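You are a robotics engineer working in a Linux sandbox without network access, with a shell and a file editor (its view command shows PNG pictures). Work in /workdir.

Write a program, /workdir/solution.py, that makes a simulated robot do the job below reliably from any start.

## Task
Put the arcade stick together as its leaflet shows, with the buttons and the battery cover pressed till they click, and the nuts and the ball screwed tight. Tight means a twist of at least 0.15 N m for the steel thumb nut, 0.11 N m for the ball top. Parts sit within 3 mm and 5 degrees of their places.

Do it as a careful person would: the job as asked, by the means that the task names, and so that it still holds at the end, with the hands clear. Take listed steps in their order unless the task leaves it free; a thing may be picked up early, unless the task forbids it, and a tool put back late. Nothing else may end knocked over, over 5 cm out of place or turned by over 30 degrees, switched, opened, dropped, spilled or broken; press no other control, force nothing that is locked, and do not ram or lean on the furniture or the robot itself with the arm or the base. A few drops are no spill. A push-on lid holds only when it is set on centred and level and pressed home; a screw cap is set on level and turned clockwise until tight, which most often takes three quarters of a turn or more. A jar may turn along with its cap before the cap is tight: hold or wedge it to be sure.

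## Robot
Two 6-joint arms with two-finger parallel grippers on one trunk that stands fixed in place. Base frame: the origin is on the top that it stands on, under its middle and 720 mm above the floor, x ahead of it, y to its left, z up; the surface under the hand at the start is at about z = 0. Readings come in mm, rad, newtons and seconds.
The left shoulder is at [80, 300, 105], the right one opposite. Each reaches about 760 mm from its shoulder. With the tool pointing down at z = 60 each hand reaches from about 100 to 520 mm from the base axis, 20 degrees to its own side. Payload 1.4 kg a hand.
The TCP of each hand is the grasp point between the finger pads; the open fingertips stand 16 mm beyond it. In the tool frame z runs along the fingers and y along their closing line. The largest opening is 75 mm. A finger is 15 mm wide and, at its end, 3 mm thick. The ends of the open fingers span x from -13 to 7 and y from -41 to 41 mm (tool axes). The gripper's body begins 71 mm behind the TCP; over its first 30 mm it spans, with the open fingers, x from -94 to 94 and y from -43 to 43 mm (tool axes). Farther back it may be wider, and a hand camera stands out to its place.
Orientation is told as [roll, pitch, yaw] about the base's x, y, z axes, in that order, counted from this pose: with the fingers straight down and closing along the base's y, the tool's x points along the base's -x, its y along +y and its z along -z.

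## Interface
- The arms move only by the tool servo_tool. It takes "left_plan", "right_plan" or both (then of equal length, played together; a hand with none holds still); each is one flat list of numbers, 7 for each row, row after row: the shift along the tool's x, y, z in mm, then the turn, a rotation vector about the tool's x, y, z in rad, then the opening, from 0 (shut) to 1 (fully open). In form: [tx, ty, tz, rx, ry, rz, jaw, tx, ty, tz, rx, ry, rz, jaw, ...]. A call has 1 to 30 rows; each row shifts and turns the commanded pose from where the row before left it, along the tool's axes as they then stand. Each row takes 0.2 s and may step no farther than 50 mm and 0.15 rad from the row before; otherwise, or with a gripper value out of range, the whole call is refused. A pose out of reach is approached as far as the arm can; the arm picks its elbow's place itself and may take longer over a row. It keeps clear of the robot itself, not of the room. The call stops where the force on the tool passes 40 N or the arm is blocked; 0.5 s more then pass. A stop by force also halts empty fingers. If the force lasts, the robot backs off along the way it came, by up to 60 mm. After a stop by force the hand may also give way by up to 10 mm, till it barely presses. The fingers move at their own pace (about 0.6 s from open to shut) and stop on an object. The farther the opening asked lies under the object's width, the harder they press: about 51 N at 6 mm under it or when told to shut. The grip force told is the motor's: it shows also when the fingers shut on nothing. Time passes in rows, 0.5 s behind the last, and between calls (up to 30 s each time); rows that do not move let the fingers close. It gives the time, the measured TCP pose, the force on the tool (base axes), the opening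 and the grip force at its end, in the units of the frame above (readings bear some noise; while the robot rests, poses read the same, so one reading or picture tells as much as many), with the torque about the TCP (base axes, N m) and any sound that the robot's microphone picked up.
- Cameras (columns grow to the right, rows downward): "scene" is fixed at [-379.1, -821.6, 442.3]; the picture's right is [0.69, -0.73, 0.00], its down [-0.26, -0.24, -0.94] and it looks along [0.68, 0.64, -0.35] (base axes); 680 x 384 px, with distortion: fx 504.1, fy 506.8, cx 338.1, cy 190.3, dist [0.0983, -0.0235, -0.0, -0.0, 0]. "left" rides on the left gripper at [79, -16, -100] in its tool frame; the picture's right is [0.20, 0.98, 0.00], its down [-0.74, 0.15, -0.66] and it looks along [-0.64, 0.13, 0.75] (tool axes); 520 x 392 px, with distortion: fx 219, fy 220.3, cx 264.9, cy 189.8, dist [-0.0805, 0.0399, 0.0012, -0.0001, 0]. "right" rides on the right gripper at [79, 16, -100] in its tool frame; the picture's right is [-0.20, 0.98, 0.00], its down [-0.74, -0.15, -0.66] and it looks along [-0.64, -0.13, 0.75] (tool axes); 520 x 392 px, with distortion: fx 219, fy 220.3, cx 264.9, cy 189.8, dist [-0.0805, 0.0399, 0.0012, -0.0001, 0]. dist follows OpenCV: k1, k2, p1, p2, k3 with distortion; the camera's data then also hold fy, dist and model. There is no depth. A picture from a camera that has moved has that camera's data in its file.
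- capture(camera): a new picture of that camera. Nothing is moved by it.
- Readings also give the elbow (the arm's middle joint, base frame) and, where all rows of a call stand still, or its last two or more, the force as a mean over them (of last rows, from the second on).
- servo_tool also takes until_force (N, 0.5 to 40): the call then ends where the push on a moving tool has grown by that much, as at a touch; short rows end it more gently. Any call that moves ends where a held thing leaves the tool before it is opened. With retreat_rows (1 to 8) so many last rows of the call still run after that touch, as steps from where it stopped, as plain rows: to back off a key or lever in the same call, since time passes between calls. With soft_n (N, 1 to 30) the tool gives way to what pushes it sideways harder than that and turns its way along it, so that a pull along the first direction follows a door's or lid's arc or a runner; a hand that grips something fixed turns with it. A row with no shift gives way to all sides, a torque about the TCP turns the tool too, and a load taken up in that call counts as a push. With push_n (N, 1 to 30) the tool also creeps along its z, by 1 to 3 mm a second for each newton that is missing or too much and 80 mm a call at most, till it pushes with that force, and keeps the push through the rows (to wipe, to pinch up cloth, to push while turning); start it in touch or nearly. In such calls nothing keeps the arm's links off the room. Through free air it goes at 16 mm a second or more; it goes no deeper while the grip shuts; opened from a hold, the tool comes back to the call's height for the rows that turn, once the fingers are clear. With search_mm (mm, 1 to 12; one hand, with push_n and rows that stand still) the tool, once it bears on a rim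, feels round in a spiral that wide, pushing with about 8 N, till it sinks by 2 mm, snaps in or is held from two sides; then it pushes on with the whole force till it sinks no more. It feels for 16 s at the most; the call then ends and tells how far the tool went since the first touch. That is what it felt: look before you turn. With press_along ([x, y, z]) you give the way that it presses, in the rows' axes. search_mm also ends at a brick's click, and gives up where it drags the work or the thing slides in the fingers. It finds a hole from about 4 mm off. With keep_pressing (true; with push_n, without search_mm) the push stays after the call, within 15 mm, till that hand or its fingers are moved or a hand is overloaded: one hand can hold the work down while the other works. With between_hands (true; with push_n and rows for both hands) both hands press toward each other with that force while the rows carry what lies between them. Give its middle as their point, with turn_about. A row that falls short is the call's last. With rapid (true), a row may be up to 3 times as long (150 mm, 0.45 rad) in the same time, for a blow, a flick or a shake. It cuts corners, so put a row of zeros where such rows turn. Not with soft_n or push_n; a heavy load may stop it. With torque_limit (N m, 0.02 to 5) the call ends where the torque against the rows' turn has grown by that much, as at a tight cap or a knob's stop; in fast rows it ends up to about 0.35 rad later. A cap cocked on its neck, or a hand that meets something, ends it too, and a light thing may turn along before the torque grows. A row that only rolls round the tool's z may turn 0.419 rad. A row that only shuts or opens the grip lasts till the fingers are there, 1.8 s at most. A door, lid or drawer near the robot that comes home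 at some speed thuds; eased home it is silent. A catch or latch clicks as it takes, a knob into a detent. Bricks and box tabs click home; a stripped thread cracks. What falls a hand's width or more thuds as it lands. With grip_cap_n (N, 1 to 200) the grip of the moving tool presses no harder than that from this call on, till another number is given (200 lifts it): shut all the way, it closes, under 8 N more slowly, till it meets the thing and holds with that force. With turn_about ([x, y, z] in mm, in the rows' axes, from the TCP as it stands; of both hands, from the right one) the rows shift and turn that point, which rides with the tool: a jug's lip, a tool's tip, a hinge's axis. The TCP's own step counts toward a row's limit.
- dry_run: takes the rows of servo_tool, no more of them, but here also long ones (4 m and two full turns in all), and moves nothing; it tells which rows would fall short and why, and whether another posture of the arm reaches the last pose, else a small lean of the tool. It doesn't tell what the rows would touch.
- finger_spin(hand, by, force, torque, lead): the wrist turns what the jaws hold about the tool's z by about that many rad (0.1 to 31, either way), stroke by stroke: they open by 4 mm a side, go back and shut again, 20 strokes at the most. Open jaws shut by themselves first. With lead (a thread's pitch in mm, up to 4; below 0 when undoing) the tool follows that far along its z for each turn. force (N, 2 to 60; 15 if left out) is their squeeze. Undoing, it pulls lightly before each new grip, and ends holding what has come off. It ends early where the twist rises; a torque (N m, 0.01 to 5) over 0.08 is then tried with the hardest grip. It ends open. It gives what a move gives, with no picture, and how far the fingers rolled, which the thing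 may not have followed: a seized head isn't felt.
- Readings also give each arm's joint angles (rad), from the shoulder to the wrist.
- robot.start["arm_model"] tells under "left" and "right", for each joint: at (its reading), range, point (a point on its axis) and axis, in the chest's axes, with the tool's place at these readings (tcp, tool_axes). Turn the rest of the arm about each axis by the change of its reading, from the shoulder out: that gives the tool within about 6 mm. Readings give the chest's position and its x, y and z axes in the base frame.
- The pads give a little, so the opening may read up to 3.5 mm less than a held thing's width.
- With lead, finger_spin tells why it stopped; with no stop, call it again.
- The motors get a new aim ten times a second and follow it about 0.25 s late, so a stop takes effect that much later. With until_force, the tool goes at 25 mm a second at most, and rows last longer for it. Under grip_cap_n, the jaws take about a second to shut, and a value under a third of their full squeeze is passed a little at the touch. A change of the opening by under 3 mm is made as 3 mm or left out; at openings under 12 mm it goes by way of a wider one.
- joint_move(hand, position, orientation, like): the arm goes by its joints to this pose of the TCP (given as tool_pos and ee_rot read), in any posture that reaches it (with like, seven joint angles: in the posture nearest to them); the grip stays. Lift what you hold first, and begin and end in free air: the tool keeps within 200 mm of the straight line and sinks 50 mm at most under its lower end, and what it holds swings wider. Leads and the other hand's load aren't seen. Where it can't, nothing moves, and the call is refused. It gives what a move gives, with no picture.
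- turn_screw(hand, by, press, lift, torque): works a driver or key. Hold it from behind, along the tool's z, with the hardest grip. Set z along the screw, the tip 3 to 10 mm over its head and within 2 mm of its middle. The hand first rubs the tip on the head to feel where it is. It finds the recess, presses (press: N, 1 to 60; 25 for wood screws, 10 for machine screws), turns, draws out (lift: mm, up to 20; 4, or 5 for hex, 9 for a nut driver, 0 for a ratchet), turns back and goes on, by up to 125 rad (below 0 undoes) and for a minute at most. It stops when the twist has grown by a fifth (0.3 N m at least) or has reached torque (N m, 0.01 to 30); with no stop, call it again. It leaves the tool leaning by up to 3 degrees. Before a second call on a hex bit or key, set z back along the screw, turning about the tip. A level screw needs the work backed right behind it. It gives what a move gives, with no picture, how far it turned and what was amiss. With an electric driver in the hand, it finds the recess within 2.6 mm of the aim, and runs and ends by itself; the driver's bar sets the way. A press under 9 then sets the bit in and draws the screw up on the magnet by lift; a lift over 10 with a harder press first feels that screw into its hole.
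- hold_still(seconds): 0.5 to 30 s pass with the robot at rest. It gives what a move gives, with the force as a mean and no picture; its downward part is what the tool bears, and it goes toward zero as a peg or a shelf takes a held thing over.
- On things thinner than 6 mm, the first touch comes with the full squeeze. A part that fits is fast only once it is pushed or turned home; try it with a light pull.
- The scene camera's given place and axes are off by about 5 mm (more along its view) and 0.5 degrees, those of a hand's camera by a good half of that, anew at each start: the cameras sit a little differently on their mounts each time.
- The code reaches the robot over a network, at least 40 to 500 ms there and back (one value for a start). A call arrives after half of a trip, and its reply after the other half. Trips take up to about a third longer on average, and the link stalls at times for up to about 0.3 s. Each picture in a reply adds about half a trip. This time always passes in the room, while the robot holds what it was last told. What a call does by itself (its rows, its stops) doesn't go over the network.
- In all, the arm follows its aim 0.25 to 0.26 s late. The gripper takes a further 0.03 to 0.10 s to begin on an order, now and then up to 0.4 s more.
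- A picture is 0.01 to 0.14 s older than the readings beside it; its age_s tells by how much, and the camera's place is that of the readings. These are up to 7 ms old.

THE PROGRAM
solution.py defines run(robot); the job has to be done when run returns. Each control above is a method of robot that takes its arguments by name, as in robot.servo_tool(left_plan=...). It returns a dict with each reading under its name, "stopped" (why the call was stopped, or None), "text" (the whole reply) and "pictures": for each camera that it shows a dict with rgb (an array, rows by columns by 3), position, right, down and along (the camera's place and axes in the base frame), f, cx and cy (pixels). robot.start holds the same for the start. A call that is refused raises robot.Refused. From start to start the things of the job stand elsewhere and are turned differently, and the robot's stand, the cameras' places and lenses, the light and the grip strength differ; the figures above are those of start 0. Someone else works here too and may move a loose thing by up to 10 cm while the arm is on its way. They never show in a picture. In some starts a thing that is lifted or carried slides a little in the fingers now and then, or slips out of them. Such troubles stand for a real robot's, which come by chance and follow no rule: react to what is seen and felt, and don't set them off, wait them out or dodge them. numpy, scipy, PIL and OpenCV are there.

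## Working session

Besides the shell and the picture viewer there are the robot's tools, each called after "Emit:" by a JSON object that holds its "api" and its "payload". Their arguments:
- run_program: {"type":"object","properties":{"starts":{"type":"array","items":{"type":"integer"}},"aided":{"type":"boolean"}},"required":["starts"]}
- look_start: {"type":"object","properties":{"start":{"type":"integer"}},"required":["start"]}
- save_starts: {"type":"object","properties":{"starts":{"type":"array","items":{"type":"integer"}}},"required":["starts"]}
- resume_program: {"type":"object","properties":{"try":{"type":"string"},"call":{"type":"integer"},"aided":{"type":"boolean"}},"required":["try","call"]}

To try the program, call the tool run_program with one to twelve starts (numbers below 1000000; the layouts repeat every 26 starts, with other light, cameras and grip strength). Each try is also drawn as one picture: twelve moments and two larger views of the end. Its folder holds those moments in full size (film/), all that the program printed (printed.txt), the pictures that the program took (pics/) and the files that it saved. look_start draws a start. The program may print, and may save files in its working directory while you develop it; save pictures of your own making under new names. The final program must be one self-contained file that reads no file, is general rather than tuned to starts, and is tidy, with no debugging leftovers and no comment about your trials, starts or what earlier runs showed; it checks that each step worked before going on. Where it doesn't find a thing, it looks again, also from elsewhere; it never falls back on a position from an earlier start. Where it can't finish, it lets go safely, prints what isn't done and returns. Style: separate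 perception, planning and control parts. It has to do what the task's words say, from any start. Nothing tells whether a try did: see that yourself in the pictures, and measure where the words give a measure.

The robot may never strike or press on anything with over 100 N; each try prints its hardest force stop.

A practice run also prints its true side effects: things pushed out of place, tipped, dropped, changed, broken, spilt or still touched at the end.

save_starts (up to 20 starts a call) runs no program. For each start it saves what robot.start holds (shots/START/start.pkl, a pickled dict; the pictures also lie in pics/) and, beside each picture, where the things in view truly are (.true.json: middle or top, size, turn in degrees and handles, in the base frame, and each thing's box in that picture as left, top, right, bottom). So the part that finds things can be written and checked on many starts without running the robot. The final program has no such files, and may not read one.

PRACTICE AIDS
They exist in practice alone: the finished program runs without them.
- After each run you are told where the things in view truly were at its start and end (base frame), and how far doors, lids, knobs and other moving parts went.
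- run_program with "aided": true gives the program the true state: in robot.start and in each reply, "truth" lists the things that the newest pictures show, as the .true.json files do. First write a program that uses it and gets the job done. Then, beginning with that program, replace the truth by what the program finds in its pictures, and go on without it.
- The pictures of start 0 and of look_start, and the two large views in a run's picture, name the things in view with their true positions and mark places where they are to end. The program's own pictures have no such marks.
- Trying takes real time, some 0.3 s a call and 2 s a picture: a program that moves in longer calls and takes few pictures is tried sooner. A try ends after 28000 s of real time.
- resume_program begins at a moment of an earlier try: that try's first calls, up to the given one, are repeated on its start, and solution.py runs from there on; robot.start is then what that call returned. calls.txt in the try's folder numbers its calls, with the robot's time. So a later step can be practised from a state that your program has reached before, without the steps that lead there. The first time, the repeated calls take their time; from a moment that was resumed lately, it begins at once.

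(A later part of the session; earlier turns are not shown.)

```bash
cd /workdir; cat src/00_head.py src/10_geometry.py src/20_kit.py
```

```text
"""Assemble the arcade stick with the right arm, in the order of its leaflet.

Lengths are in mm and angles in rad. A pose is a 4 x 4 matrix. The world frame is
the base frame, levelled so that z = 0 is the table. The file has five parts:
geometry, the kit, perception, planning and control, and the job that uses them.
"""
from dataclasses import dataclass
from functools import cached_property

import cv2
import numpy as np
from scipy.ndimage import gaussian_filter1d
from scipy.optimize import least_squares
from scipy.spatial import ConvexHull
from scipy.spatial.transform import Rotation

DEG = np.pi / 180


class Trouble(Exception):
    """A step did not work out."""


# ======================================================================== geometry

def shift(x=0.0, y=0.0, z=0.0):
    pose = np.eye(4)
    pose[:3, 3] = x, y, z
    return pose


def turn(axis, angle):
    """Turn about x, y or z (0, 1, 2); an array of angles gives a stack of poses."""
    cos, sin = np.cos(angle), np.sin(angle)
    i, j = (axis + 1) % 3, (axis + 2) % 3
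    pose = np.zeros(np.shape(angle) + (4, 4)) + np.eye(4)
    pose[..., i, i] = pose[..., j, j] = cos
    pose[..., j, i], pose[..., i, j] = sin, -sin
    return pose


def nudge(step):
    """Pose of six numbers: a shift, then a rotation vector."""
    pose = shift(*step[:3])
    pose[:3, :3] = Rotation.from_rotvec(step[3:]).as_matrix()
    return pose


def step_of(pose):
    """The six numbers of a pose, or of each pose in a stack."""
    return np.concatenate([pose[..., :3, 3], Rotation.from_matrix(pose[..., :3, :3]).as_rotvec()], -1)


def inverse(pose):
    return np.linalg.inv(pose)


def carry(pose, points):
    return np.asarray(points, float) @ pose[:3, :3].T + pose[:3, 3]


def upright(x, y, z, yaw=0.0):
    return shift(x, y, z) @ turn(2, yaw)


def yaw_of(pose):
    return np.arctan2(pose[1, 0] - pose[0, 1], pose[0, 0] + pose[1, 1])


def tilt_of(pose):
    return np.arccos(np.clip(pose[2, 2], -1, 1))


def apart(pose, other):
    """The distance of two poses as seen from above."""
    return np.linalg.norm(pose[:2, 3] - other[:2, 3])


def wrap(angle, period=2 * np.pi):
    return (angle + period / 2) % period - period / 2


def cross_matrix(v):
    return np.array([[0, -v[2], v[1]], [v[2], 0, -v[0]], [-v[1], v[0], 0]])


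def adjoint(pose):
    """Maps a small step in the pose's own frame to the same motion in its parent's."""
    rot = pose[:3, :3]
    return np.block([[rot, cross_matrix(pose[:3, 3]) @ rot], [np.zeros((3, 3)), rot]])


def spread(mm, degrees):
    """Covariance of a step from its deviations (one number or three of each kind)."""
    return np.diag(np.r_[np.ones(3) * mm, np.ones(3) * degrees * DEG] ** 2)


def jacobian(function, at, delta=1e-5):
    base = function(at)
    return np.stack([(function(at + delta * e) - base) / delta for e in np.eye(len(at))], -1)


FINGERS_DOWN = np.diag([-1.0, 1.0, -1.0, 1.0])
ARM_FOOT = np.array([60.0, -300.0, 105.0])
SHOULDER_OUT, UPPER_ARM, FOREARM, WRIST_DROP = 20.0, 264.0, (245.0, 60.0), 74.0
WRIST_TO_TCP = np.array([44.0, 0.0, 166.25])
JOINT_LOW = np.array([-2.583, -1.536, 0.035, -1.536, 0.035, -2.059])
JOINT_HIGH = np.array([3.019, 2.059, 3.054, 1.536, 3.107, 2.059])


def arm_frames(joints):
    """Frames of the shoulder, the elbow, the two wrist joints and the tool."""
    q = np.moveaxis(np.asarray(joints), -1, 0)
    shoulder = shift(*ARM_FOOT) @ turn(2, q[0]) @ shift(SHOULDER_OUT) @ turn(1, q[1])
    elbow = shoulder @ shift(z=UPPER_ARM) @ turn(1, q[2] - np.pi / 2)
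    pitch = elbow @ shift(FOREARM[0], 0, FOREARM[1]) @ turn(1, q[3] - np.pi / 2)
    wrist = pitch @ shift(z=-WRIST_DROP)
    tool = wrist @ turn(0, np.pi / 2 - q[4]) @ turn(2, -q[5]) @ FINGERS_DOWN @ shift(*WRIST_TO_TCP)
    return shoulder, elbow, pitch, wrist, tool


def tool_at(joints):
    return arm_frames(joints)[-1]


def joints_for(tool):
    """Elbow-up joint angles for a tool pose (or a stack); NaN where it is out of reach."""
    wrist = tool[..., :3, 3] - tool[..., :3, :3] @ WRIST_TO_TCP - ARM_FOOT
    swing = np.arctan2(wrist[..., 1], wrist[..., 0])
    m = turn(2, -swing) @ tool @ FINGERS_DOWN
    pitch = np.arctan2(m[..., 0, 2], m[..., 2, 2])
    side = -np.arcsin(np.clip(m[..., 1, 2], -1, 1))
    roll = np.arctan2(m[..., 1, 0], m[..., 1, 1])
    out = np.hypot(wrist[..., 0], wrist[..., 1]) - SHOULDER_OUT + WRIST_DROP * np.sin(pitch)
    up = wrist[..., 2] + WRIST_DROP * np.cos(pitch)
    forearm = np.hypot(*FOREARM)
    cos = (out ** 2 + up ** 2 - UPPER_ARM ** 2 - forearm ** 2) / (2 * UPPER_ARM * forearm)
    bend = np.arccos(np.where(np.abs(cos) < 1, cos, np.nan))
    shoulder = np.arctan2(out, up) - np.arctan2(forearm * np.sin(bend), UPPER_ARM + forearm * np.cos(bend))
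    elbow = bend + np.arctan2(FOREARM[1], FOREARM[0])
    return np.stack([swing, shoulder, elbow, pitch + np.pi - shoulder - elbow, np.pi / 2 - side, -roll], -1)


def joint_room(joints):
    """How far the nearest joint is from its limit; negative where the pose is out of reach."""
    return np.nan_to_num(np.minimum(joints - JOINT_LOW, JOINT_HIGH - joints).min(-1), nan=-1.0)


class Piece:
    """A convex solid, or a flat mark, given by its corner points.

    Its outline may not show at all, or may blend into the other pieces of the same thing."""

    def __init__(self, points, outlined=True, blends=False):
        self.points = np.asarray(points, float)
        self.outlined, self.blends = outlined, blends
        self.flat = np.ptp(self.points[:, 2]) < 1e-6
        self.centre = self.points.mean(0)
        self.radius = np.linalg.norm(self.points - self.centre, axis=1).max()
        if not self.flat:
            self.planes = np.unique(ConvexHull(self.points).equations.round(6), axis=0)

    def hides(self, eye, points, margin):
        """Which points cannot be seen from the eye, with the piece grown by the margin."""
        hidden = np.zeros(len(points), bool)
        if self.flat:
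            return hidden
        rays, middle = points - eye, self.centre - eye
        aside = middle @ middle - (rays @ middle) ** 2 / np.einsum("ij,ij->i", rays, rays)
        near = aside < (self.radius + 2 * abs(margin)) ** 2
        if near.any():
            rate = self.planes[:, :3] @ rays[near].T + 1e-12
            cross = (margin - self.planes[:, :3] @ eye - self.planes[:, 3])[:, None] / rate
            enter, leave = np.where(rate < 0, cross, -np.inf).max(0), np.where(rate > 0, cross, np.inf).min(0)
            hidden[near] = (enter < leave) & (enter < 1) & (leave > 0)
        return hidden

    def distance(self, points):
        """A lower bound of each point's distance from the piece; negative inside."""
        return (self.planes[:, :3] @ points.T + self.planes[:, 3:]).max(0)

    @cached_property
    def lid(self):
        """Points on the piece's top, a few mm apart."""
        top = self.points[:, 2].max()
        rim = self.points[self.points[:, 2] > top - 0.35 * np.ptp(self.points[:, 2])]
        low, high = rim.min(0), rim.max(0)
        grid = np.stack(np.meshgrid(*(np.linspace(low[i], high[i], int((high[i] - low[i]) / 6) + 2) for i in (0, 1)),
                                    top - 0.01), -1).reshape(-1, 3)
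        return np.vstack([rim[::1 + len(rim) // 40], grid[self.distance(grid) < 0.5]])


def lathe(profile, at=(0.0, 0.0), sides=48, **looks):
    """A piece turned about a vertical axis, from (radius, height) pairs."""
    angles = np.arange(sides) * 2 * np.pi / sides
    return Piece([(at[0] + r * np.cos(a), at[1] + r * np.sin(a), z) for r, z in profile for a in angles], **looks)


def block(half_x, half_y, heights, at=(0.0, 0.0), corner=0.0, **looks):
    """A box, or with one height a flat rectangle, whose upright edges may be rounded."""
    arc = np.linspace(0, np.pi / 2, 5 if corner else 1)
    return Piece([(at[0] + sx * (half_x - corner + corner * np.cos(a)),
                   at[1] + sy * (half_y - corner + corner * np.sin(a)), z)
                  for z in heights for sx in (-1, 1) for sy in (-1, 1) for a in arc], **looks)


# ========================================================================= the kit
# The case's frame lies in the middle of its top: x to the player's right, y away from them.
# A part's frame lies in the middle of its foot.

CASE_TOP = 46.0
CASE_HALF = (134.7, 87.8)
RINGS = {"green": (100, 8), "yellow": (52, 10), "red": (4, 2),
         "purple": (96, -46), "orange": (48, -44), "blue": (0, -52)}
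SMALL_HOLES = ((62, 63), (106, 63))
BAY, WELL = (-14, 59), (-88, -8)
STUDS = ((-88, -52), (-88, 36))
STUD_TOP = 19.0

CASE_BODY = block(*CASE_HALF, (-CASE_TOP, 0), outlined=False)
CASE_STUDS = [lathe([(3, 0), (3, STUD_TOP)], at, outlined=False, sides=12) for at in STUDS]
CASE_MARKS = [block(*CASE_HALF, (0,)), block(27.55, 15.45, (0,), BAY), block(22.75, 22.75, (0,), WELL),
              *(lathe([(radius, 0)], at) for at in RINGS.values() for radius in (20.7, 15.2)),
              *(lathe([(11.6, 0)], at) for at in SMALL_HOLES)]

# A paint is a hue and its leeway in degrees, and ranges of saturation and brightness.
PAINTS = {"red": (3, 10, (0.45, 1), (0.12, 1)), "orange": (24, 6.5, (0.78, 1), (0.38, 1)),
          "yellow": (53, 7.5, (0.7, 1), (0.3, 1)), "green": (115, 28, (0.35, 1), (0.15, 1)),
          "blue": (210, 16, (0.38, 1), (0.25, 1)), "purple": (285, 30, (0.28, 1), (0.18, 1)),
          "teal": (171, 16, (0.35, 1), (0.15, 1)), "white": (0, 180, (0, 0.34), (0.48, 1)),
          "steel": (0, 180, (0, 0.42), (0.3, 1)), "grey": (0, 180, (0, 0.36), (0.17, 0.75)),
          "black": (0, 180, (0, 0.5), (0, 0.45)), "wood": (37, 9, (0.42, 0.92), (0.13, 1))}


@dataclass(eq=False)
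class Kind:
    """What a sort of part looks like, and where the fingers take it."""
    name: str
    pieces: list
    paint: str
    face: Piece             # a flat patch that shows the paint from wherever it is seen
    grip_widths: tuple      # across its y, and for a box also across its x
    grip_height: float      # of the pads' hold, above the foot
    grip_depth: float       # how far the fingertips reach beyond that hold
    period: float = 0.0     # the turn after which it looks the same; 0 if it is round

    def __post_init__(self):
        self.solids = [piece for piece in self.pieces if not piece.flat]
        corners = np.vstack([piece.points for piece in self.solids])
        self.height = corners[:, 2].max()
        self.radius = np.hypot(*corners[:, :2].T).max()
        self.rise = self.height - self.grip_height + self.grip_depth    # how far it reaches up between the fingers

    def width(self, grasp):
        """Between the fingers, for a pose of the tool in the part's frame or the other way round."""
        return self.grip_widths[0 if abs(grasp[1, 1]) > 0.7 else -1]


def button(colour, radius):
    pieces = [lathe([(radius - 3.2, 0), (radius - 3.2, 16)]), lathe([(radius, 16), (radius, 19.5)]),
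              lathe([(radius - 4, 19.5), (radius - 4, 27.5), (radius - 5, 28.5)])]
    return Kind(f"{colour} button", pieces, colour, lathe([(radius - 1, 22)]), (2 * radius - 8,), 24.5, 4)


BUTTONS = {"white": button("white", 14), **{colour: button(colour, 17) for colour in RINGS}}
BATTERY = Kind("battery pack", [block(27, 15, (0, 32.5))], "teal", block(27, 15, (24,)), (30, 54), 29, 3.5, np.pi)
COVER = Kind("battery cover", [block(30.6, 18.8, (0, 14), corner=3)], "grey", block(30.6, 18.8, (11,)),
             (37.6, 61.2), 8.5, 5.5, np.pi)
JOYSTICK = Kind("joystick unit",
                [block(22, 22, (0, 22)), block(25.9, 58, (22, 29.8)), block(25.9, 58, (29.8,)),
                 lathe([(4.5, 29.8), (4.5, 66.8)], sides=16), lathe([(3, 66.8), (3, 75.3)], sides=16),
                 lathe([(3.4, 29.8)], (0, 44), sides=16), lathe([(3.4, 29.8)], (0, -44), sides=16)],
                "steel", block(25.9, 58, (29.8,)), (9,), 52, 12, np.pi)
NUT = Kind("thumb nut", [lathe([(11.5, 0), (11.5, 9)]), lathe([(11.5, 9)]), lathe([(2.9, 9)], sides=16)],
           "steel", lathe([(11.5, 9)]), (23,), 5, 3.5)
SLEEVE = Kind("shaft sleeve", [lathe([(8.7, 0), (8.7, 33)]), lathe([(4.9, 33)])], "red", lathe([(8.7, 16)]),
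              (17.4,), 23, 9)
WASHER = Kind("dust washer", [lathe([(21, 0), (21, 3.2)]), lathe([(13.7, 3.2), (13.7, 11)]), lathe([(9.6, 11)])],
              "black", lathe([(21, 4)]), (26.5,), 7.5, 3.5)
BALL = Kind("ball top", [lathe([(17 * np.cos(a), 15 + 17 * np.sin(a)) for a in np.linspace(-1.08, 1.5, 14)], sides=32)],
            "red", lathe([(17, 15)]), (34,), 15, 8)



@dataclass(eq=False)
class Step:
    """One part's way into the case. Heights are those of its foot above the case's top."""
    kind: Kind
    place: tuple
    entry: float            # where it first can meet anything
    inside: float           # it cannot get so low unless it has found its way in
    seat: float
    clicks: bool = False
    twist: float = 0.0      # in N m, to which it is screwed


LEAFLET = [Step(BATTERY, BAY, 0, -5, -24), Step(COVER, BAY, 9, 5.5, 0, clicks=True),
           *(Step(BUTTONS["white"], at, 0, -5, -16, clicks=True) for at in SMALL_HOLES),
           *(Step(BUTTONS[colour], at, 0, -5, -16, clicks=True) for colour, at in RINGS.items()),
           Step(JOYSTICK, WELL, 0, -8, -22),
           *(Step(NUT, at, STUD_TOP, 15.5, 8, twist=0.35) for at in STUDS),
           Step(SLEEVE, WELL, 54, 40, 8), Step(WASHER, WELL, 41, 35, 8), Step(BALL, WELL, 54, 50.5, 44, twist=0.25)]

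# A finger's cross sections: z, near and far x, and the inner and outer y at each of the two.
FINGER_SECTIONS = ((11.75, 6.4, -5.6, 0.0, 0.0, 2.4, 1.8), (-16.3, 7.8, -28.2, 0.2, 0.35, 6.4, 3.0),
                   (-52.0, 8.0, -61.3, 3.0, 5.6, 21.1, 18.0), (-71.0, 8.0, -94.0, 3.0, 5.6, 22.0, 22.0))
FINGER_TIP = 13.3
HAND_BODY = block(52, 50, (-101, -70), (-42, 0), outlined=False)
CAMERA_MOUNT = block(45, 20, (-125, -84), (50, 12))
WRIST = lathe([(60, -210), (60, -101)], (-44, 0), sides=12)


def finger(side, width=0.0):
    corners = [[(x, side * (width / 2 + y), z) for x, y in ((near, inner), (near, outer), (far, inner_far),
                                                            (far, outer_far))]
               for z, near, far, inner, inner_far, outer, outer_far in FINGER_SECTIONS]
    return [Piece(corners[i] + corners[i + 1], outlined=i < 2) for i in range(len(corners) - 1)]


FINGERS = {side: finger(side) for side in (-1, 1)}


def hand_pieces(width):
    """The hand's pieces and their poses in the tool's frame."""
    return [(HAND_BODY, np.eye(4))] + [(piece, shift(y=side * width / 2))
                                       for side, pieces in FINGERS.items() for piece in pieces]
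```

```bash
cd /workdir; cat src/30_outline.py src/32_calibration.py
```

```text
# ====================================================================== perception

@dataclass
class Fit:
    pose: np.ndarray            # of the thing, in the camera's frame
    information: np.ndarray     # what the edges alone say about a step of that pose
    measured: np.ndarray        # the step to where the edges alone would put it
    seen: int                   # outline points in view
    support: float              # the share of them that lie on an edge


class Picture:
    """One picture with its lens, and the fitting of known outlines to its edges."""
    CAP = 9.0

    def __init__(self, data):
        self.rgb = np.asarray(data["rgb"])
        self.size = np.array(self.rgb.shape[1::-1])
        self.focal = np.array([data["f"], data.get("fy", data["f"])], float)
        self.middle = np.array([data["cx"], data["cy"]], float)
        self.dist = np.array(data.get("dist", np.zeros(5)), float)
        self.image = self.rgb.astype(np.float32)
        red, green, blue = np.moveaxis(self.image, -1, 0)
        self.channels = np.dstack([(red + green + blue) / 3, red - green, (red + green) / 2 - blue])
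        smooth = cv2.GaussianBlur(self.channels, (0, 0), 0.8)
        self.slopes = [cv2.Sobel(smooth, cv2.CV_32F, dx, 1 - dx) / 8 for dx in (1, 0)]
        self.hsv = cv2.split(cv2.cvtColor(cv2.GaussianBlur(self.image, (0, 0), 0.7) / 255, cv2.COLOR_RGB2HSV))
        self._painted = {}

    def painted(self, paint):
        """Which pixels show a paint: 255 where they do, else 0."""
        if paint not in self._painted:
            (hue, leeway, saturation, brightness), (h, s, v) = PAINTS[paint], self.hsv
            self._painted[paint] = np.uint8(255) * ((180 - np.abs(np.abs(h - hue) - 180) <= leeway)
                                                    & (s >= saturation[0]) & (s <= saturation[1])
                                                    & (v >= brightness[0]) & (v <= brightness[1] + 1e-3))
        return self._painted[paint]

    def pixels(self, points):
        """Where points of the camera's frame show."""
        depth = np.maximum(points[..., 2], 1.0)
        x, y = points[..., 0] / depth, points[..., 1] / depth
        k1, k2, p1, p2, k3 = self.dist
        r2 = np.minimum(x * x + y * y, 4.0)
        gain = 1 + r2 * (k1 + r2 * (k2 + r2 * k3))
        bent = np.stack([x * gain + 2 * p1 * x * y + p2 * (r2 + 2 * x * x),
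                         y * gain + p1 * (r2 + 2 * y * y) + 2 * p2 * x * y], -1)
        return bent * self.focal + self.middle

    def rays(self, pixels):
        plain = (np.asarray(pixels, float).reshape(-1, 1, 2) - self.middle) / self.focal
        stop = (cv2.TERM_CRITERIA_COUNT, 20, 0)
        flat = cv2.undistortPointsIter(plain, np.eye(3), self.dist, None, None, stop).reshape(-1, 2)
        return np.c_[flat, np.ones(len(flat))]

    def shows(self, pixels, border=4):
        return ((pixels >= border) & (pixels <= self.size - 1 - border)).all(-1)

    @staticmethod
    def sample(image, pixels, how=cv2.INTER_LINEAR):
        pixels = np.ascontiguousarray(pixels, np.float32)
        return cv2.remap(image, pixels, None, how, borderMode=cv2.BORDER_REPLICATE)

    def _rim(self, piece, pose):
        """Points on the piece's outline that are in the picture, about 2.5 pixels apart, and the way it runs."""
        seen = carry(pose, piece.points)
        flat = piece.points[:, :2] if piece.flat else 100 * seen[:, :2] / np.maximum(seen[:, 2:], 5.0)
        corners = piece.points[cv2.convexHull(flat.astype(np.float32), returnPoints=False).ravel()]
        sides = np.roll(corners, -1, 0) - corners
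        lengths = np.linalg.norm(sides, axis=1) + 1e-9
        ends = np.cumsum(lengths)
        marks = np.arange(0.1, ends[-1], 0.25 + ends[-1] / 2500)
        i = np.searchsorted(ends, marks)
        ways = sides[i] / lengths[i, None]
        points = corners[i] + (marks - ends[i] + lengths[i])[:, None] * ways
        seen = carry(pose, points)
        pixels = self.pixels(seen)
        shown = self.shows(pixels) & (seen[:, 2] > 15)
        run = np.cumsum(shown * np.minimum(np.linalg.norm(pixels - np.roll(pixels, 1, 0), axis=1), 2.5))
        chosen = np.diff(run // np.clip(2.5, run[-1] / 260, run[-1] / 12 + 1e-3), prepend=0) > 0
        return points[chosen], ways[chosen]

    def outline(self, pieces, pose, blockers=(), keep=None):
        """The visible outline points in the thing's frame, their pixels and outward normals.

        Blockers are (piece, its pose in the camera's frame, margin)."""
        eye = inverse(pose)[:3, 3]
        points, ways = [], []
        for piece in pieces:
            if piece.outlined:
                rim, way = self._rim(piece, pose)
                free = np.ones(len(rim), bool) if keep is None else keep(rim)
                for other in pieces:
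                    if other is not piece:
                        free &= ~other.hides(eye, 2 * rim - eye if piece.blends else rim, -0.15)
                points.append(rim[free])
                ways.append(way[free])
        points, ways = np.vstack(points), np.vstack(ways)
        seen = carry(pose, points)
        free = ~self.hidden(seen, blockers)
        points, ways, seen = points[free], ways[free], seen[free]
        pixels = self.pixels(seen)
        tangent = self.pixels(carry(pose, points + 0.05 * ways)) - pixels
        tangent /= np.linalg.norm(tangent, axis=1)[:, None] + 1e-12
        return points, pixels, tangent[:, ::-1] * [1, -1]

    @staticmethod
    def hidden(points, blockers):
        hidden = np.zeros(len(points), bool)
        for piece, pose, margin in blockers:
            back = inverse(pose)
            hidden |= piece.hides(back[:3, 3], carry(back, points), margin)
        return hidden

    def edge_strength(self, pixels, normals):
        """Capped contrast across an outline; pixels may hold several trial outlines."""
        by_x, by_y = (self.sample(slope, pixels) for slope in self.slopes)
        across = np.linalg.norm(by_x * normals[..., :1] + by_y * normals[..., 1:], axis=-1)
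        along = np.linalg.norm(by_y * normals[..., :1] - by_x * normals[..., 1:], axis=-1)
        return np.clip(across - 0.5 * along, 0, self.CAP).mean(-1) / self.CAP

    def _best_slide(self, pixels, normals, reach):
        """The shift in the picture that lays an outline best on edges."""
        steps = np.arange(-np.ceil(reach), np.ceil(reach) + 1)
        slides = np.stack(np.meshgrid(steps, steps), -1).reshape(-1, 2)
        few = slice(None, None, max(1, len(pixels) // 120))
        score = self.edge_strength(pixels[few] + slides[:, None], normals[few])
        return slides[np.argmax(score * (1 - 0.15 * (slides ** 2).sum(1) / reach ** 2))]

    def _edge_offsets(self, pixels, normals, reach):
        """How far the nearest clear edge lies along each normal, and its contrast."""
        steps = np.arange(-reach - 2, reach + 2.01, 0.25)
        line = pixels[:, None] + steps[:, None] * normals[:, None]
        aside = normals[:, None, ::-1] * [1, -1]
        profile = sum(self.sample(self.channels, line + k * aside, cv2.INTER_CUBIC) for k in (-1, 0, 1)) / 3
        slope = 4 * np.linalg.norm(gaussian_filter1d(profile, 2.2, axis=1, order=1), axis=2)
        peak = (slope[:, 1:-1] >= slope[:, :-2]) & (slope[:, 1:-1] > slope[:, 2:]) & (np.abs(steps[1:-1]) <= reach)
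        merit = peak * np.sqrt(slope[:, 1:-1]) * np.exp(-0.5 * (steps[1:-1] / reach) ** 2)
        row, best = np.arange(len(pixels)), merit.argmax(1) + 1
        before, top, after = (slope[row, best + k] for k in (-1, 0, 1))
        offset = steps[best] + 0.125 * (before - after) / np.minimum(before - 2 * top + after, -1e-6)
        return np.clip(offset, -reach, reach), top * peak.any(1)

    def fit(self, pieces, pose, covariance, blockers=(), reach=3.0, keep=None):
        """Moves a thing's pose, as far as its covariance allows, till its outline lies on edges."""
        prior, guess = np.linalg.inv(covariance), pose
        stages = ([None] if reach > 3 else []) + [3.0, 2.0, 1.5, 1.5]
        for window in stages:
            points, pixels, normals = self.outline(pieces, pose, blockers, keep)
            if len(points) < 10:
                return Fit(guess, np.zeros((6, 6)), np.zeros(6), len(points), 0.0)
            if window is None:
                offsets, trust = normals @ self._best_slide(pixels, normals, reach), np.ones(len(points))
            else:
                offsets, contrast = self._edge_offsets(pixels, normals, window)
                trust = np.clip((contrast - 2.0) / 8.0, 0, 1)
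            rates = jacobian(lambda s: (self.pixels(carry(pose @ nudge(s), points)) * normals).sum(1), np.zeros(6))
            strayed, step = step_of(inverse(guess) @ pose), np.zeros(6)
            noise = 0.6 * max(1.0, np.sqrt(len(points) / 60))
            for width in (2.0, 1.0, 0.5, 0.5) if window else (50.0,):
                weight = trust / (1 + ((offsets - rates @ step) / (width * (window or 2.0) / 2)) ** 2) / noise ** 2
                information, pull = rates.T @ (weight[:, None] * rates), rates.T @ (weight * offsets)
                step = np.linalg.solve(information + prior, pull - prior @ strayed)
            pose = pose @ nudge(step)
        measured = np.linalg.solve(information + 1e-4 * prior, pull - information @ step)
        on_edge = (np.abs(offsets - rates @ step) < 0.8) & (trust > 0.1)
        return Fit(pose, information, measured, len(points), on_edge.mean())


@dataclass
class Stance:
    """The arm as it reads: joint angles, which way each was last driven, and the opening."""
    joints: np.ndarray
    drive: np.ndarray
    width: float


@dataclass
class Shot:
    """A picture, and how the arm stood and what it held when it was taken."""
    picture: Picture
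    stance: Stance
    held: object = None


class Calibration:
    """Learns, from views of the case, where the hand and its camera truly are.

    The unknowns are the joints' zero offsets, their sag and play, the camera's seat on the
    hand, the height and lean of the stand, and each place where the case has stood."""
    OFFSET, SAG, PLAY, SEAT, STAND = slice(0, 6), slice(6, 9), slice(9, 15), slice(15, 21), slice(21, 24)
    MEAN = np.r_[np.zeros(6), np.array([0.5, 0.15, 0.95, -0.15, -0.03, 0, -0.03, -0.1, -0.05]) * DEG, np.zeros(9)]
    DEVIATION = np.r_[np.array([0.6, 0.6, 0.6, 3, 3, 3, 0.3, 0.2, 0.3, 0.04, 0.02, 0.02, 0.03, 0.04, 0.03]) * DEG,
                      np.full(3, 3.0), np.full(3, 0.35 * DEG), 4.0, 0.7 * DEG, 0.7 * DEG]
    TOOL_NOISE = spread(0.3, 0.1)

    def __init__(self, nominal_seat):
        self.nominal_seat = nominal_seat
        self.values, self.mean, self.deviation = self.MEAN.copy(), self.MEAN.copy(), self.DEVIATION.copy()
        self.covariance = np.diag(self.deviation ** 2)
        self.views, self.finger_views = [], []

    @property
    def knows_case(self):
        return len(self.values) > len(self.MEAN)

    def _pick(self, values):
        return self.values if values is None else values

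    def _stand(self, values):
        height, roll, pitch = values[self.STAND]
        return shift(*ARM_FOOT) @ shift(z=height) @ turn(0, roll) @ turn(1, pitch) @ shift(*-ARM_FOOT)

    def _joint_errors(self, joints, values):
        *links, tool = arm_frames(joints)
        load = (tool @ shift(-30, 0, -130))[..., :2, 3]
        outward = np.stack([np.cos(joints[..., 0]), np.sin(joints[..., 0])], -1)
        errors = np.zeros_like(joints) + values[self.OFFSET]
        for i, link in enumerate(links[:3]):
            errors[..., i + 1] += values[self.SAG][i] * ((load - link[..., :2, 3]) * outward).sum(-1) / 300
        return errors

    def tool(self, joints, drive=0.0, values=None):
        """The true pose of the tool for joint readings."""
        values = self._pick(values)
        return self._stand(values) @ tool_at(joints + self._joint_errors(joints, values) + drive * values[self.PLAY])

    def joints(self, tool):
        """The joint readings that put the tool truly at a pose."""
        true = joints_for(inverse(self._stand(self.values)) @ tool)
        return true - self._joint_errors(true - self.values[self.OFFSET], self.values)

    def seat(self, values=None):
        """The camera's pose in the tool's frame."""
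        return nudge(self._pick(values)[self.SEAT]) @ self.nominal_seat

    def camera(self, stance, values=None):
        return self.tool(stance.joints, stance.drive, values) @ self.seat(values)

    def case(self, values=None, first=-3):
        x, y, yaw = self._pick(values)[first:][:3]
        return upright(x, y, CASE_TOP, yaw)

    def _in_view(self, stance, place):
        def seen(values):
            return inverse(self.camera(stance, values)) @ place(values)
        pose = seen(self.values)
        rates = jacobian(lambda values: step_of(inverse(pose) @ seen(values)), self.values)
        return pose, rates @ self.covariance @ rates.T + self._noise(pose)

    def case_in_view(self, stance):
        """The case's pose in the camera's frame, and the covariance of a step of it."""
        return self._in_view(stance, self.case)

    def view_noise(self, stance, pose):
        """The covariance with which a pose of the world is known in the camera's frame."""
        return self._in_view(stance, lambda values: pose)[1]

    def _noise(self, case_seen):
        to_case = adjoint(inverse(self.seat() @ case_seen))
        return to_case @ self.TOOL_NOISE @ to_case.T

    def add_case_place(self, pose):
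        """The case is seen for the first time, or has been moved."""
        place = [pose[0, 3], pose[1, 3], yaw_of(pose)]
        self.values, self.mean = np.r_[self.values, place], np.r_[self.mean, place]
        self.deviation = np.r_[self.deviation, 40.0, 40.0, 0.3]
        self.solve()

    @staticmethod
    def _whitener(information, noise):
        weights, axes = np.linalg.eigh(np.linalg.solve(np.eye(6) + information @ noise, information))
        return np.sqrt(np.maximum(weights, 0))[:, None] * axes.T

    def add_view(self, stance, fit):
        pose = fit.pose @ nudge(fit.measured)
        self.views.append((stance.joints, stance.drive, inverse(pose),
                           self._whitener(fit.information, self._noise(pose)), len(self.values) - 3))
        self.solve()

    def add_finger_view(self, fit):
        pose = fit.pose @ nudge(fit.measured)
        self.finger_views.append((inverse(pose), self._whitener(fit.information, spread(0.15, 0.1))))
        self.solve()

    def _misfits(self, values):
        misfits = [whiten @ step_of(back @ inverse(self.seat(values))) for back, whiten in self.finger_views]
        if self.views:
            joints, drives, backs, whiteners, firsts = (np.array(column) for column in zip(*self.views))
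            cases = {first: self.case(values, first) for first in set(firsts)}
            seen = inverse(self.tool(joints, drives, values) @ self.seat(values)) @ [cases[i] for i in firsts]
            misfits += list((whiteners @ step_of(backs @ seen)[..., None])[..., 0])
        return np.reshape(misfits, (-1, 6))

    def solve(self):
        for _ in range(3):
            misfits = self._misfits(self.values)
            weight = np.repeat(1 / (1 + (misfits ** 2).sum(1) / 30), 6)
            rates = jacobian(self._misfits, self.values).reshape(-1, len(self.values))
            self.covariance = np.linalg.inv(rates.T @ (weight[:, None] * rates) + np.diag(self.deviation ** -2.0))
            step = self.covariance @ (rates.T @ (weight * misfits.ravel())
                                      + (self.values - self.mean) / self.deviation ** 2)
            self.values = self.values - step
            if np.abs(step / self.deviation).max() < 0.05:
                break


def pose_of(position, rotation):
    pose = shift(*position)
    pose[:3, :3] = rotation.as_matrix()
    return pose


def read_tool(reply):
    return pose_of(reply["right_tool_pos"], Rotation.from_euler("xyz", reply["right_ee_rot"])) @ FINGERS_DOWN


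def read_camera(data):
    return pose_of(data["position"], Rotation.from_matrix(np.array([data["right"], data["down"], data["along"]]).T))


def read_joints(reply):
    """The joint angles, sharpened by the reading of the tool's pose."""
    joints = np.delete(np.array(reply["right_joint angles"], float), 2)
    back, scale = inverse(read_tool(reply)), np.r_[np.full(3, 0.1), np.full(3, 5e-4)]

    def misfit(q):
        return np.r_[step_of(back @ tool_at(q)) / scale, (q - joints) / 5e-4]
    return joints - np.linalg.lstsq(jacobian(misfit, joints), misfit(joints), rcond=None)[0]
```

```bash
cd /workdir; cat src/34_finder.py src/36_scene.py
```

```text
CELL = 3.0
CELLS = np.stack(np.meshgrid(np.arange(0, 700, CELL), np.arange(-680, 260, CELL), indexing="ij"), -1)


@dataclass(eq=False)
class Thing:
    """A part and its pose: in the world, in the case's frame if mounted, in the tool's if held."""
    kind: Kind
    pose: np.ndarray
    score: float = 1.0

    def solids(self, frame=np.eye(4)):
        return [(piece, frame @ self.pose) for piece in self.kind.solids]

    def covers(self, other):
        """Whether the middle of another thing lies within this one, or nearly."""
        x, y, _ = carry(inverse(self.pose), other.pose[:3, 3])
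        return (np.abs([x, y]) < np.abs(self.kind.face.points[:, :2]).max(0) + 8).all()


class View:
    """A picture with the camera's place in the world and the solids known to be in its way."""

    def __init__(self, picture, camera, solids):
        self.picture, self.camera, self.back = picture, camera, inverse(camera)
        self.blockers = [(piece, self.back @ pose, 1.2) for piece, pose in solids]
        self._planes = {}

    def behind(self, solids):
        """The same view with more solids in its way."""
        view = View(self.picture, self.camera, solids)
        view.blockers += self.blockers
        return view

    def sight(self, points):
        """The pixels of world points, and how well each is seen (0 if not at all)."""
        seen = carry(self.back, points)
        pixels, distance = self.picture.pixels(seen), np.linalg.norm(seen, axis=1)
        clear = self.picture.shows(pixels, 2) & (seen[:, 2] > 0.45 * distance) & (distance < 520)
        clear[clear] = ~self.picture.hidden(seen[clear], self.blockers)
        return pixels, clear * (200 / np.maximum(distance, 150)) ** 3

    def from_above(self, paint, height):
        """Where a paint shows on a level plane, cell by cell, and how well each cell is seen."""
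        if height not in self._planes:
            pixels, weight = self.sight(np.c_[CELLS.reshape(-1, 2), np.full(CELLS.size // 2, height)])
            self._planes[height] = (pixels.reshape(CELLS.shape).astype(np.float32),
                                    weight.reshape(CELLS.shape[:2]).astype(np.float32))
        pixels, weight = self._planes[height]
        return self.picture.sample(self.picture.painted(paint), pixels) / np.float32(255), weight

    def fit(self, pieces, pose, covariance, reach, ignore=()):
        """Fits an outline; both poses are in the world."""
        blockers = [blocker for blocker in self.blockers if blocker[0] not in (*pieces, *ignore)]
        fit = self.picture.fit(pieces, self.back @ pose, covariance, blockers, reach)
        fit.pose = self.camera @ fit.pose
        return fit


def face_stencils(face, yaw):
    """The cells inside a face and those in a band round it."""
    steps = np.arange(-np.ceil(face.radius / CELL) - 4, np.ceil(face.radius / CELL) + 5) * CELL
    cells = np.stack(np.meshgrid(steps, steps, indexing="ij"), -1) @ turn(2, yaw)[:2, :2]
    sides = ConvexHull(face.points[:, :2]).equations
    outside = (cells @ sides[:, :2].T + sides[:, 2]).max(-1)
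    return (outside < -1).astype(np.float32), ((outside > 4) & (outside < 11)).astype(np.float32)


def paint_share(views, paint, height):
    """The share of the views that show a paint in each cell, and whether the cell is seen."""
    layers = [view.from_above(paint, height) for view in views]
    total = sum(weight for _, weight in layers)
    seen = np.minimum(total / 0.1, 1)
    return seen * sum(shown * weight for shown, weight in layers) / (total + 1e-6), seen


def likely_places(kind, views):
    """Places where the kind's paint fills its face, with table and not that paint round it; best first."""
    share, seen = paint_share(views, kind.paint, kind.face.centre[2])
    wood, _ = paint_share(views, "wood", kind.face.centre[2])

    def means(stencil, *layers):
        total = cv2.filter2D(seen, -1, stencil) + 0.1 * stencil.sum()
        return [cv2.filter2D(layer, -1, stencil) / total for layer in layers]

    def likeness(inside, band):
        (filled,), (spilled, table) = means(inside, share), means(band, share, wood)
        return filled * (1 - spilled) * (0.6 + 0.4 * table)
    yaws = np.arange(0, kind.period, 12 * DEG) if kind.period else np.zeros(1)
    scores = np.array([likeness(*face_stencils(kind.face, yaw)) for yaw in yaws])
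    best = scores.max(0)
    peaks = np.argwhere((best == cv2.dilate(best, np.ones((9, 9)))) & (best > 0.2))
    return sorted((Thing(kind, upright(*CELLS[i, j], 0, yaws[scores[:, i, j].argmax()]), best[i, j]) for i, j in peaks),
                  key=lambda thing: -thing.score)


def upright_spread(kind, mm, degrees, height=0.5):
    """Covariance of a part that stands upright, its place known so well."""
    return spread([mm, mm, height], [0.1, 0.1, degrees if kind.period else 0.01])


def examine(thing, views, least=0.01):
    """Fits a thing that stands on the table to its best views and scores it; None if none shows it well."""
    kind, pose = thing.kind, thing.pose
    probes = np.vstack([kind.face.points[::max(1, len(kind.face.points) // 8)], [0, 0, kind.height]])
    sights = [view.sight(carry(pose, probes))[1] for view in views]
    merits = np.array([sight.mean() * (sight > 0).mean() ** 2 for sight in sights])
    best = [i for i in np.argsort(-merits)[:4] if merits[i] > max(0.15 * merits.max(), least)]
    if not best:
        return None
    for mm, degrees, reach in ((4.0, 6.0, 7.0), (1.0, 1.5, 2.0)):
        fits = [views[i].fit(kind.pieces, pose, upright_spread(kind, mm, degrees), reach) for i in best]
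        weights = [merits[i] * fit.support ** 4 + 1e-9 for i, fit in zip(best, fits)]
        step = np.average([step_of(inverse(pose) @ fit.pose) for fit in fits], 0, weights)
        pose = pose @ upright(*step[:2], 0, step[5])
    return Thing(kind, pose, np.average([fit.support for fit in fits], weights=[fit.seen + 1e-9 for fit in fits]))


def ring_pattern(view):
    """The case's rough pose from its coloured rings, with the rings' middles in its frame and in the world."""
    layers = {colour: view.from_above(colour, CASE_TOP + 2) for colour in RINGS}
    glows = {colour: np.sqrt(cv2.GaussianBlur(shown * (weight > 0), (0, 0), 12 / CELL))
             for colour, (shown, weight) in layers.items()}
    best = 0.0, np.eye(4)
    for yaw in np.arange(0, 360, 4) * DEG:
        score = sum(np.roll(glows[colour], -np.round(turn(2, yaw)[:2, :2] @ at / CELL).astype(int), (0, 1))
                    for colour, at in RINGS.items())
        if score.max() > best[0]:
            best = score.max(), upright(*CELLS.reshape(-1, 2)[score.argmax()], CASE_TOP, yaw)
    known, found = [], []
    for colour, (shown, weight) in layers.items():
        distance = np.linalg.norm(CELLS - carry(best[1], [*RINGS[colour], 0])[:2], axis=-1)
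        ring = shown * (distance < 32)
        if (weight[distance < 22] > 0).all() and ring.sum() * CELL ** 2 > 300:
            known.append([*RINGS[colour], 0])
            found.append([*np.average(CELLS.reshape(-1, 2), 0, ring.ravel()), CASE_TOP + 2])
    return best[1], np.array(known, float), np.array(found)


class Scene:
    """What the hand's camera has shown of the case, the parts and the rest of the table."""
    FAIR_FIT, SURE_FIT = 0.62, 0.8
    CASE_SHIFT = spread([1.5, 1.5, 0.01], [0.01, 0.01, 0.5])

    def __init__(self, calibration):
        self.calibration = calibration
        self.loose, self.mounted = [], []
        self.clutter = np.zeros((0, 3))

    def fixtures(self, case):
        """The solids that stand on the case, with their poses in the world."""
        return [(stud, case) for stud in CASE_STUDS] + [solid for thing in self.mounted for solid in thing.solids(case)]

    def standing(self, but=None):
        """The solids of the case, of what is on it and of the loose parts, with their poses in the world."""
        case = self.calibration.case()
        loose = [solid for thing in self.loose if thing is not but for solid in thing.solids()]
        return [(CASE_BODY, case)] + self.fixtures(case) + loose

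    def view(self, shot, solids=None):
        """A shot's view, hidden by the hand and the given solids, or else by the case with what is on it."""
        if solids is None:
            solids = [(CASE_BODY, self.calibration.case())] + self.fixtures(self.calibration.case())
        tool = self.calibration.tool(shot.stance.joints, shot.stance.drive)
        hand = [(piece, tool @ pose) for piece, pose in hand_pieces(shot.stance.width)]
        held = shot.held.solids(tool) if shot.held else []
        return View(shot.picture, tool @ self.calibration.seat(), [*hand, *held, *solids])

    # ------------------------------------------------------------------ the hand and the case

    def see_fingers(self, shot):
        """Learns the camera's seat on the hand from the outline of the empty fingers."""
        def clear(points):
            x, y, z = points.T
            apart_from_other = (shot.stance.width > 10) | (np.abs(y) > 1.2 + 0.12 * np.maximum(0, -z - 5)) & (x > 0)
            return (np.abs(z - FINGER_SECTIONS[1][0]) > 0.2) & (z > -50) & (x > -32) & apart_from_other
        calibration = self.calibration
        covariance = calibration.covariance[calibration.SEAT, calibration.SEAT] + calibration.TOOL_NOISE
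        fit = shot.picture.fit(finger(-1, shot.stance.width) + finger(1, shot.stance.width),
                               inverse(calibration.seat()), covariance, (), 6.0, clear)
        if fit.support > 0.5:
            calibration.add_finger_view(fit)

    def _fit_case(self, shot, seen, covariance, reach):
        """Fits the case's marks, from and to a pose in the camera's frame."""
        view = self.view(shot, ())
        blockers = view.blockers + [(piece, pose, 1.0) for piece, pose in self.fixtures(seen)]
        return shot.picture.fit(CASE_MARKS, seen, covariance, blockers, reach)

    def _case_by_rings(self, shot):
        """Fits the case with no regard to where it last stood; None if too few rings show."""
        view = self.view(shot, ())
        rough, known, found = ring_pattern(view)
        if len(known) < 3:
            return None
        pixels, guess = shot.picture.pixels(carry(view.back, found)), view.back @ rough
        covariance = self.calibration.view_noise(shot.stance, rough) + spread([20, 20, 0.01], [0.01, 0.01, 10])
        prior = np.linalg.cholesky(np.linalg.inv(covariance)).T

        def misfit(step):
            return np.r_[(shot.picture.pixels(carry(guess @ nudge(step), known)) - pixels).ravel(), prior @ step]
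        seen = guess @ nudge(least_squares(misfit, np.zeros(6), loss="soft_l1", x_scale="jac").x)
        for reach in (8.0, 3.0):
            fit = self._fit_case(shot, seen, covariance, reach)
            seen = fit.pose
        return fit if fit.seen > 100 and fit.support > 0.6 else None

    def see_case(self, shot):
        """Learns from the case in a picture; gives its pose as seen from there, or None if it is not seen."""
        calibration, fit = self.calibration, None
        if calibration.knows_case:
            expected, covariance = calibration.case_in_view(shot.stance)
            fit = self._fit_case(shot, expected, covariance + self.CASE_SHIFT, 8.0)
            if fit.seen < 80:
                return None
        if fit is None or fit.support < 0.6:
            fit = self._case_by_rings(shot)
            if fit is None:
                return None
        if calibration.knows_case:
            moved = step_of(inverse(expected) @ fit.pose)[[0, 1, 5]]
            leeway = 3 * np.sqrt(np.diag(covariance))[[0, 1, 5]] + [1.5, 1.5, 0.6 * DEG]
        if not calibration.knows_case or (np.abs(moved) > leeway).any():
            calibration.add_case_place(calibration.camera(shot.stance) @ fit.pose)
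        calibration.add_view(shot.stance, fit)
        return calibration.camera(shot.stance) @ fit.pose

    # ------------------------------------------------------------------ loose parts

    def find(self, kind, views, count=1):
        """Up to so many parts of a kind that stand on the table and are not known yet; best first."""
        found = []
        for place in likely_places(kind, views):
            if sum(thing.score > self.SURE_FIT for thing in found) == count or len(found) == count + 4:
                break
            if not any(thing.covers(place) for thing in self.loose + found):
                found += filter(None, [examine(place, views)])
        return sorted((thing for thing in found if thing.score > self.FAIR_FIT), key=lambda thing: -thing.score)[:count]

    def take_stock(self, shots, kinds):
        """Checks the known parts that show, and looks for the missing ones; tells whether much has changed."""
        views, changed = [self.view(shot) for shot in shots], False
        for thing in list(self.loose):
            others = [solid for other in self.loose if other is not thing for solid in other.solids()
                      if apart(other.pose, thing.pose) < 120]
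            again = examine(thing, [view.behind(others) for view in views], 0.2)
            if again and again.score > self.FAIR_FIT:
                changed |= apart(again.pose, thing.pose) > 5
                thing.pose = again.pose
            elif again and again.score < 0.5:
                self.loose.remove(thing)
                changed = True
        for kind in dict.fromkeys(kinds):
            missing = kinds.count(kind) - sum(thing.kind is kind for thing in self.loose)
            found = self.find(kind, views, missing) if missing > 0 else []
            self.loose += found
            changed |= bool(found)
        return changed

    def map_clutter(self, shots):
        """Takes whatever hides a wide patch of the table for a slope that rises away from the robot."""
        layers = [self.view(shot, self.standing()).from_above("wood", 0.0) for shot in shots]
        seen = sum(weight for _, weight in layers) > 0
        bare = np.any([shown * weight > 0.04 for shown, weight in layers], 0)
        covered = cv2.morphologyEx((seen & ~bare).astype(np.uint8), cv2.MORPH_CLOSE, np.ones((3, 3)))
        covered = cv2.morphologyEx(covered, cv2.MORPH_OPEN, np.ones((15, 15)))
        height = np.zeros(covered.shape)
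        for i in range(1, len(height)):
            height[i] = covered[i] * (height[i - 1] + 2.1 * CELL)
        cells, height = CELLS[::2, ::4].reshape(-1, 2), height[::2, ::4].ravel()
        self.clutter = np.vstack([np.c_[cells, np.full(len(cells), z)][height >= z] for z in np.arange(5, 260, 15.0)])

    # ------------------------------------------------------------------ the part in the hand

    def see_grasped(self, shot, thing):
        """The part in the tool's frame, from a picture in which it is gripped and still stands on the table."""
        fit = self.view(shot).fit(thing.kind.pieces, thing.pose, upright_spread(thing.kind, 2.0, 2.0, 0.2), 4.0)
        tool = self.calibration.tool(shot.stance.joints, shot.stance.drive)
        return Thing(thing.kind, inverse(tool) @ fit.pose, fit.support)

    def see_held(self, shot):
        """The held part again; it keeps its old pose unless it has plainly slid in the fingers."""
        held, tool = shot.held, self.calibration.tool(shot.stance.joints, shot.stance.drive)
        view, to_part = self.view(shot, ()), adjoint(inverse(held.pose))
        fit = view.fit(held.kind.pieces, tool @ held.pose, to_part @ spread([0.7, 0.3, 0.7], 0.5) @ to_part.T, 3.0)
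        middle = [0, 0, held.kind.height / 2]
        was, now = (view.picture.pixels(carry(view.back @ pose, middle)) for pose in (tool @ held.pose, fit.pose))
        if fit.support > 0.8 * held.score and np.linalg.norm(now - was) < 1.5:
            return held
        loose, pose = to_part @ spread([2.0, 0.3, 4.0], [0.5, 5.0, 0.5]) @ to_part.T, tool @ held.pose
        for reach in (16.0, 3.0):
            fit = view.fit(held.kind.pieces, pose, loose, reach)
            pose = fit.pose
        return Thing(held.kind, inverse(tool) @ pose, fit.support)

    def see_mounted(self, shot, case, thing, mm):
        """A part on the case, fitted to a picture that shows the case at the given pose."""
        view = self.view(shot, [(CASE_BODY, case @ shift(z=-1.0))] + self.fixtures(case))
        fit = view.fit(thing.kind.pieces, case @ thing.pose, upright_spread(thing.kind, mm, mm, 0.1), 3.0)
        return Thing(thing.kind, inverse(case) @ fit.pose, fit.support)
```

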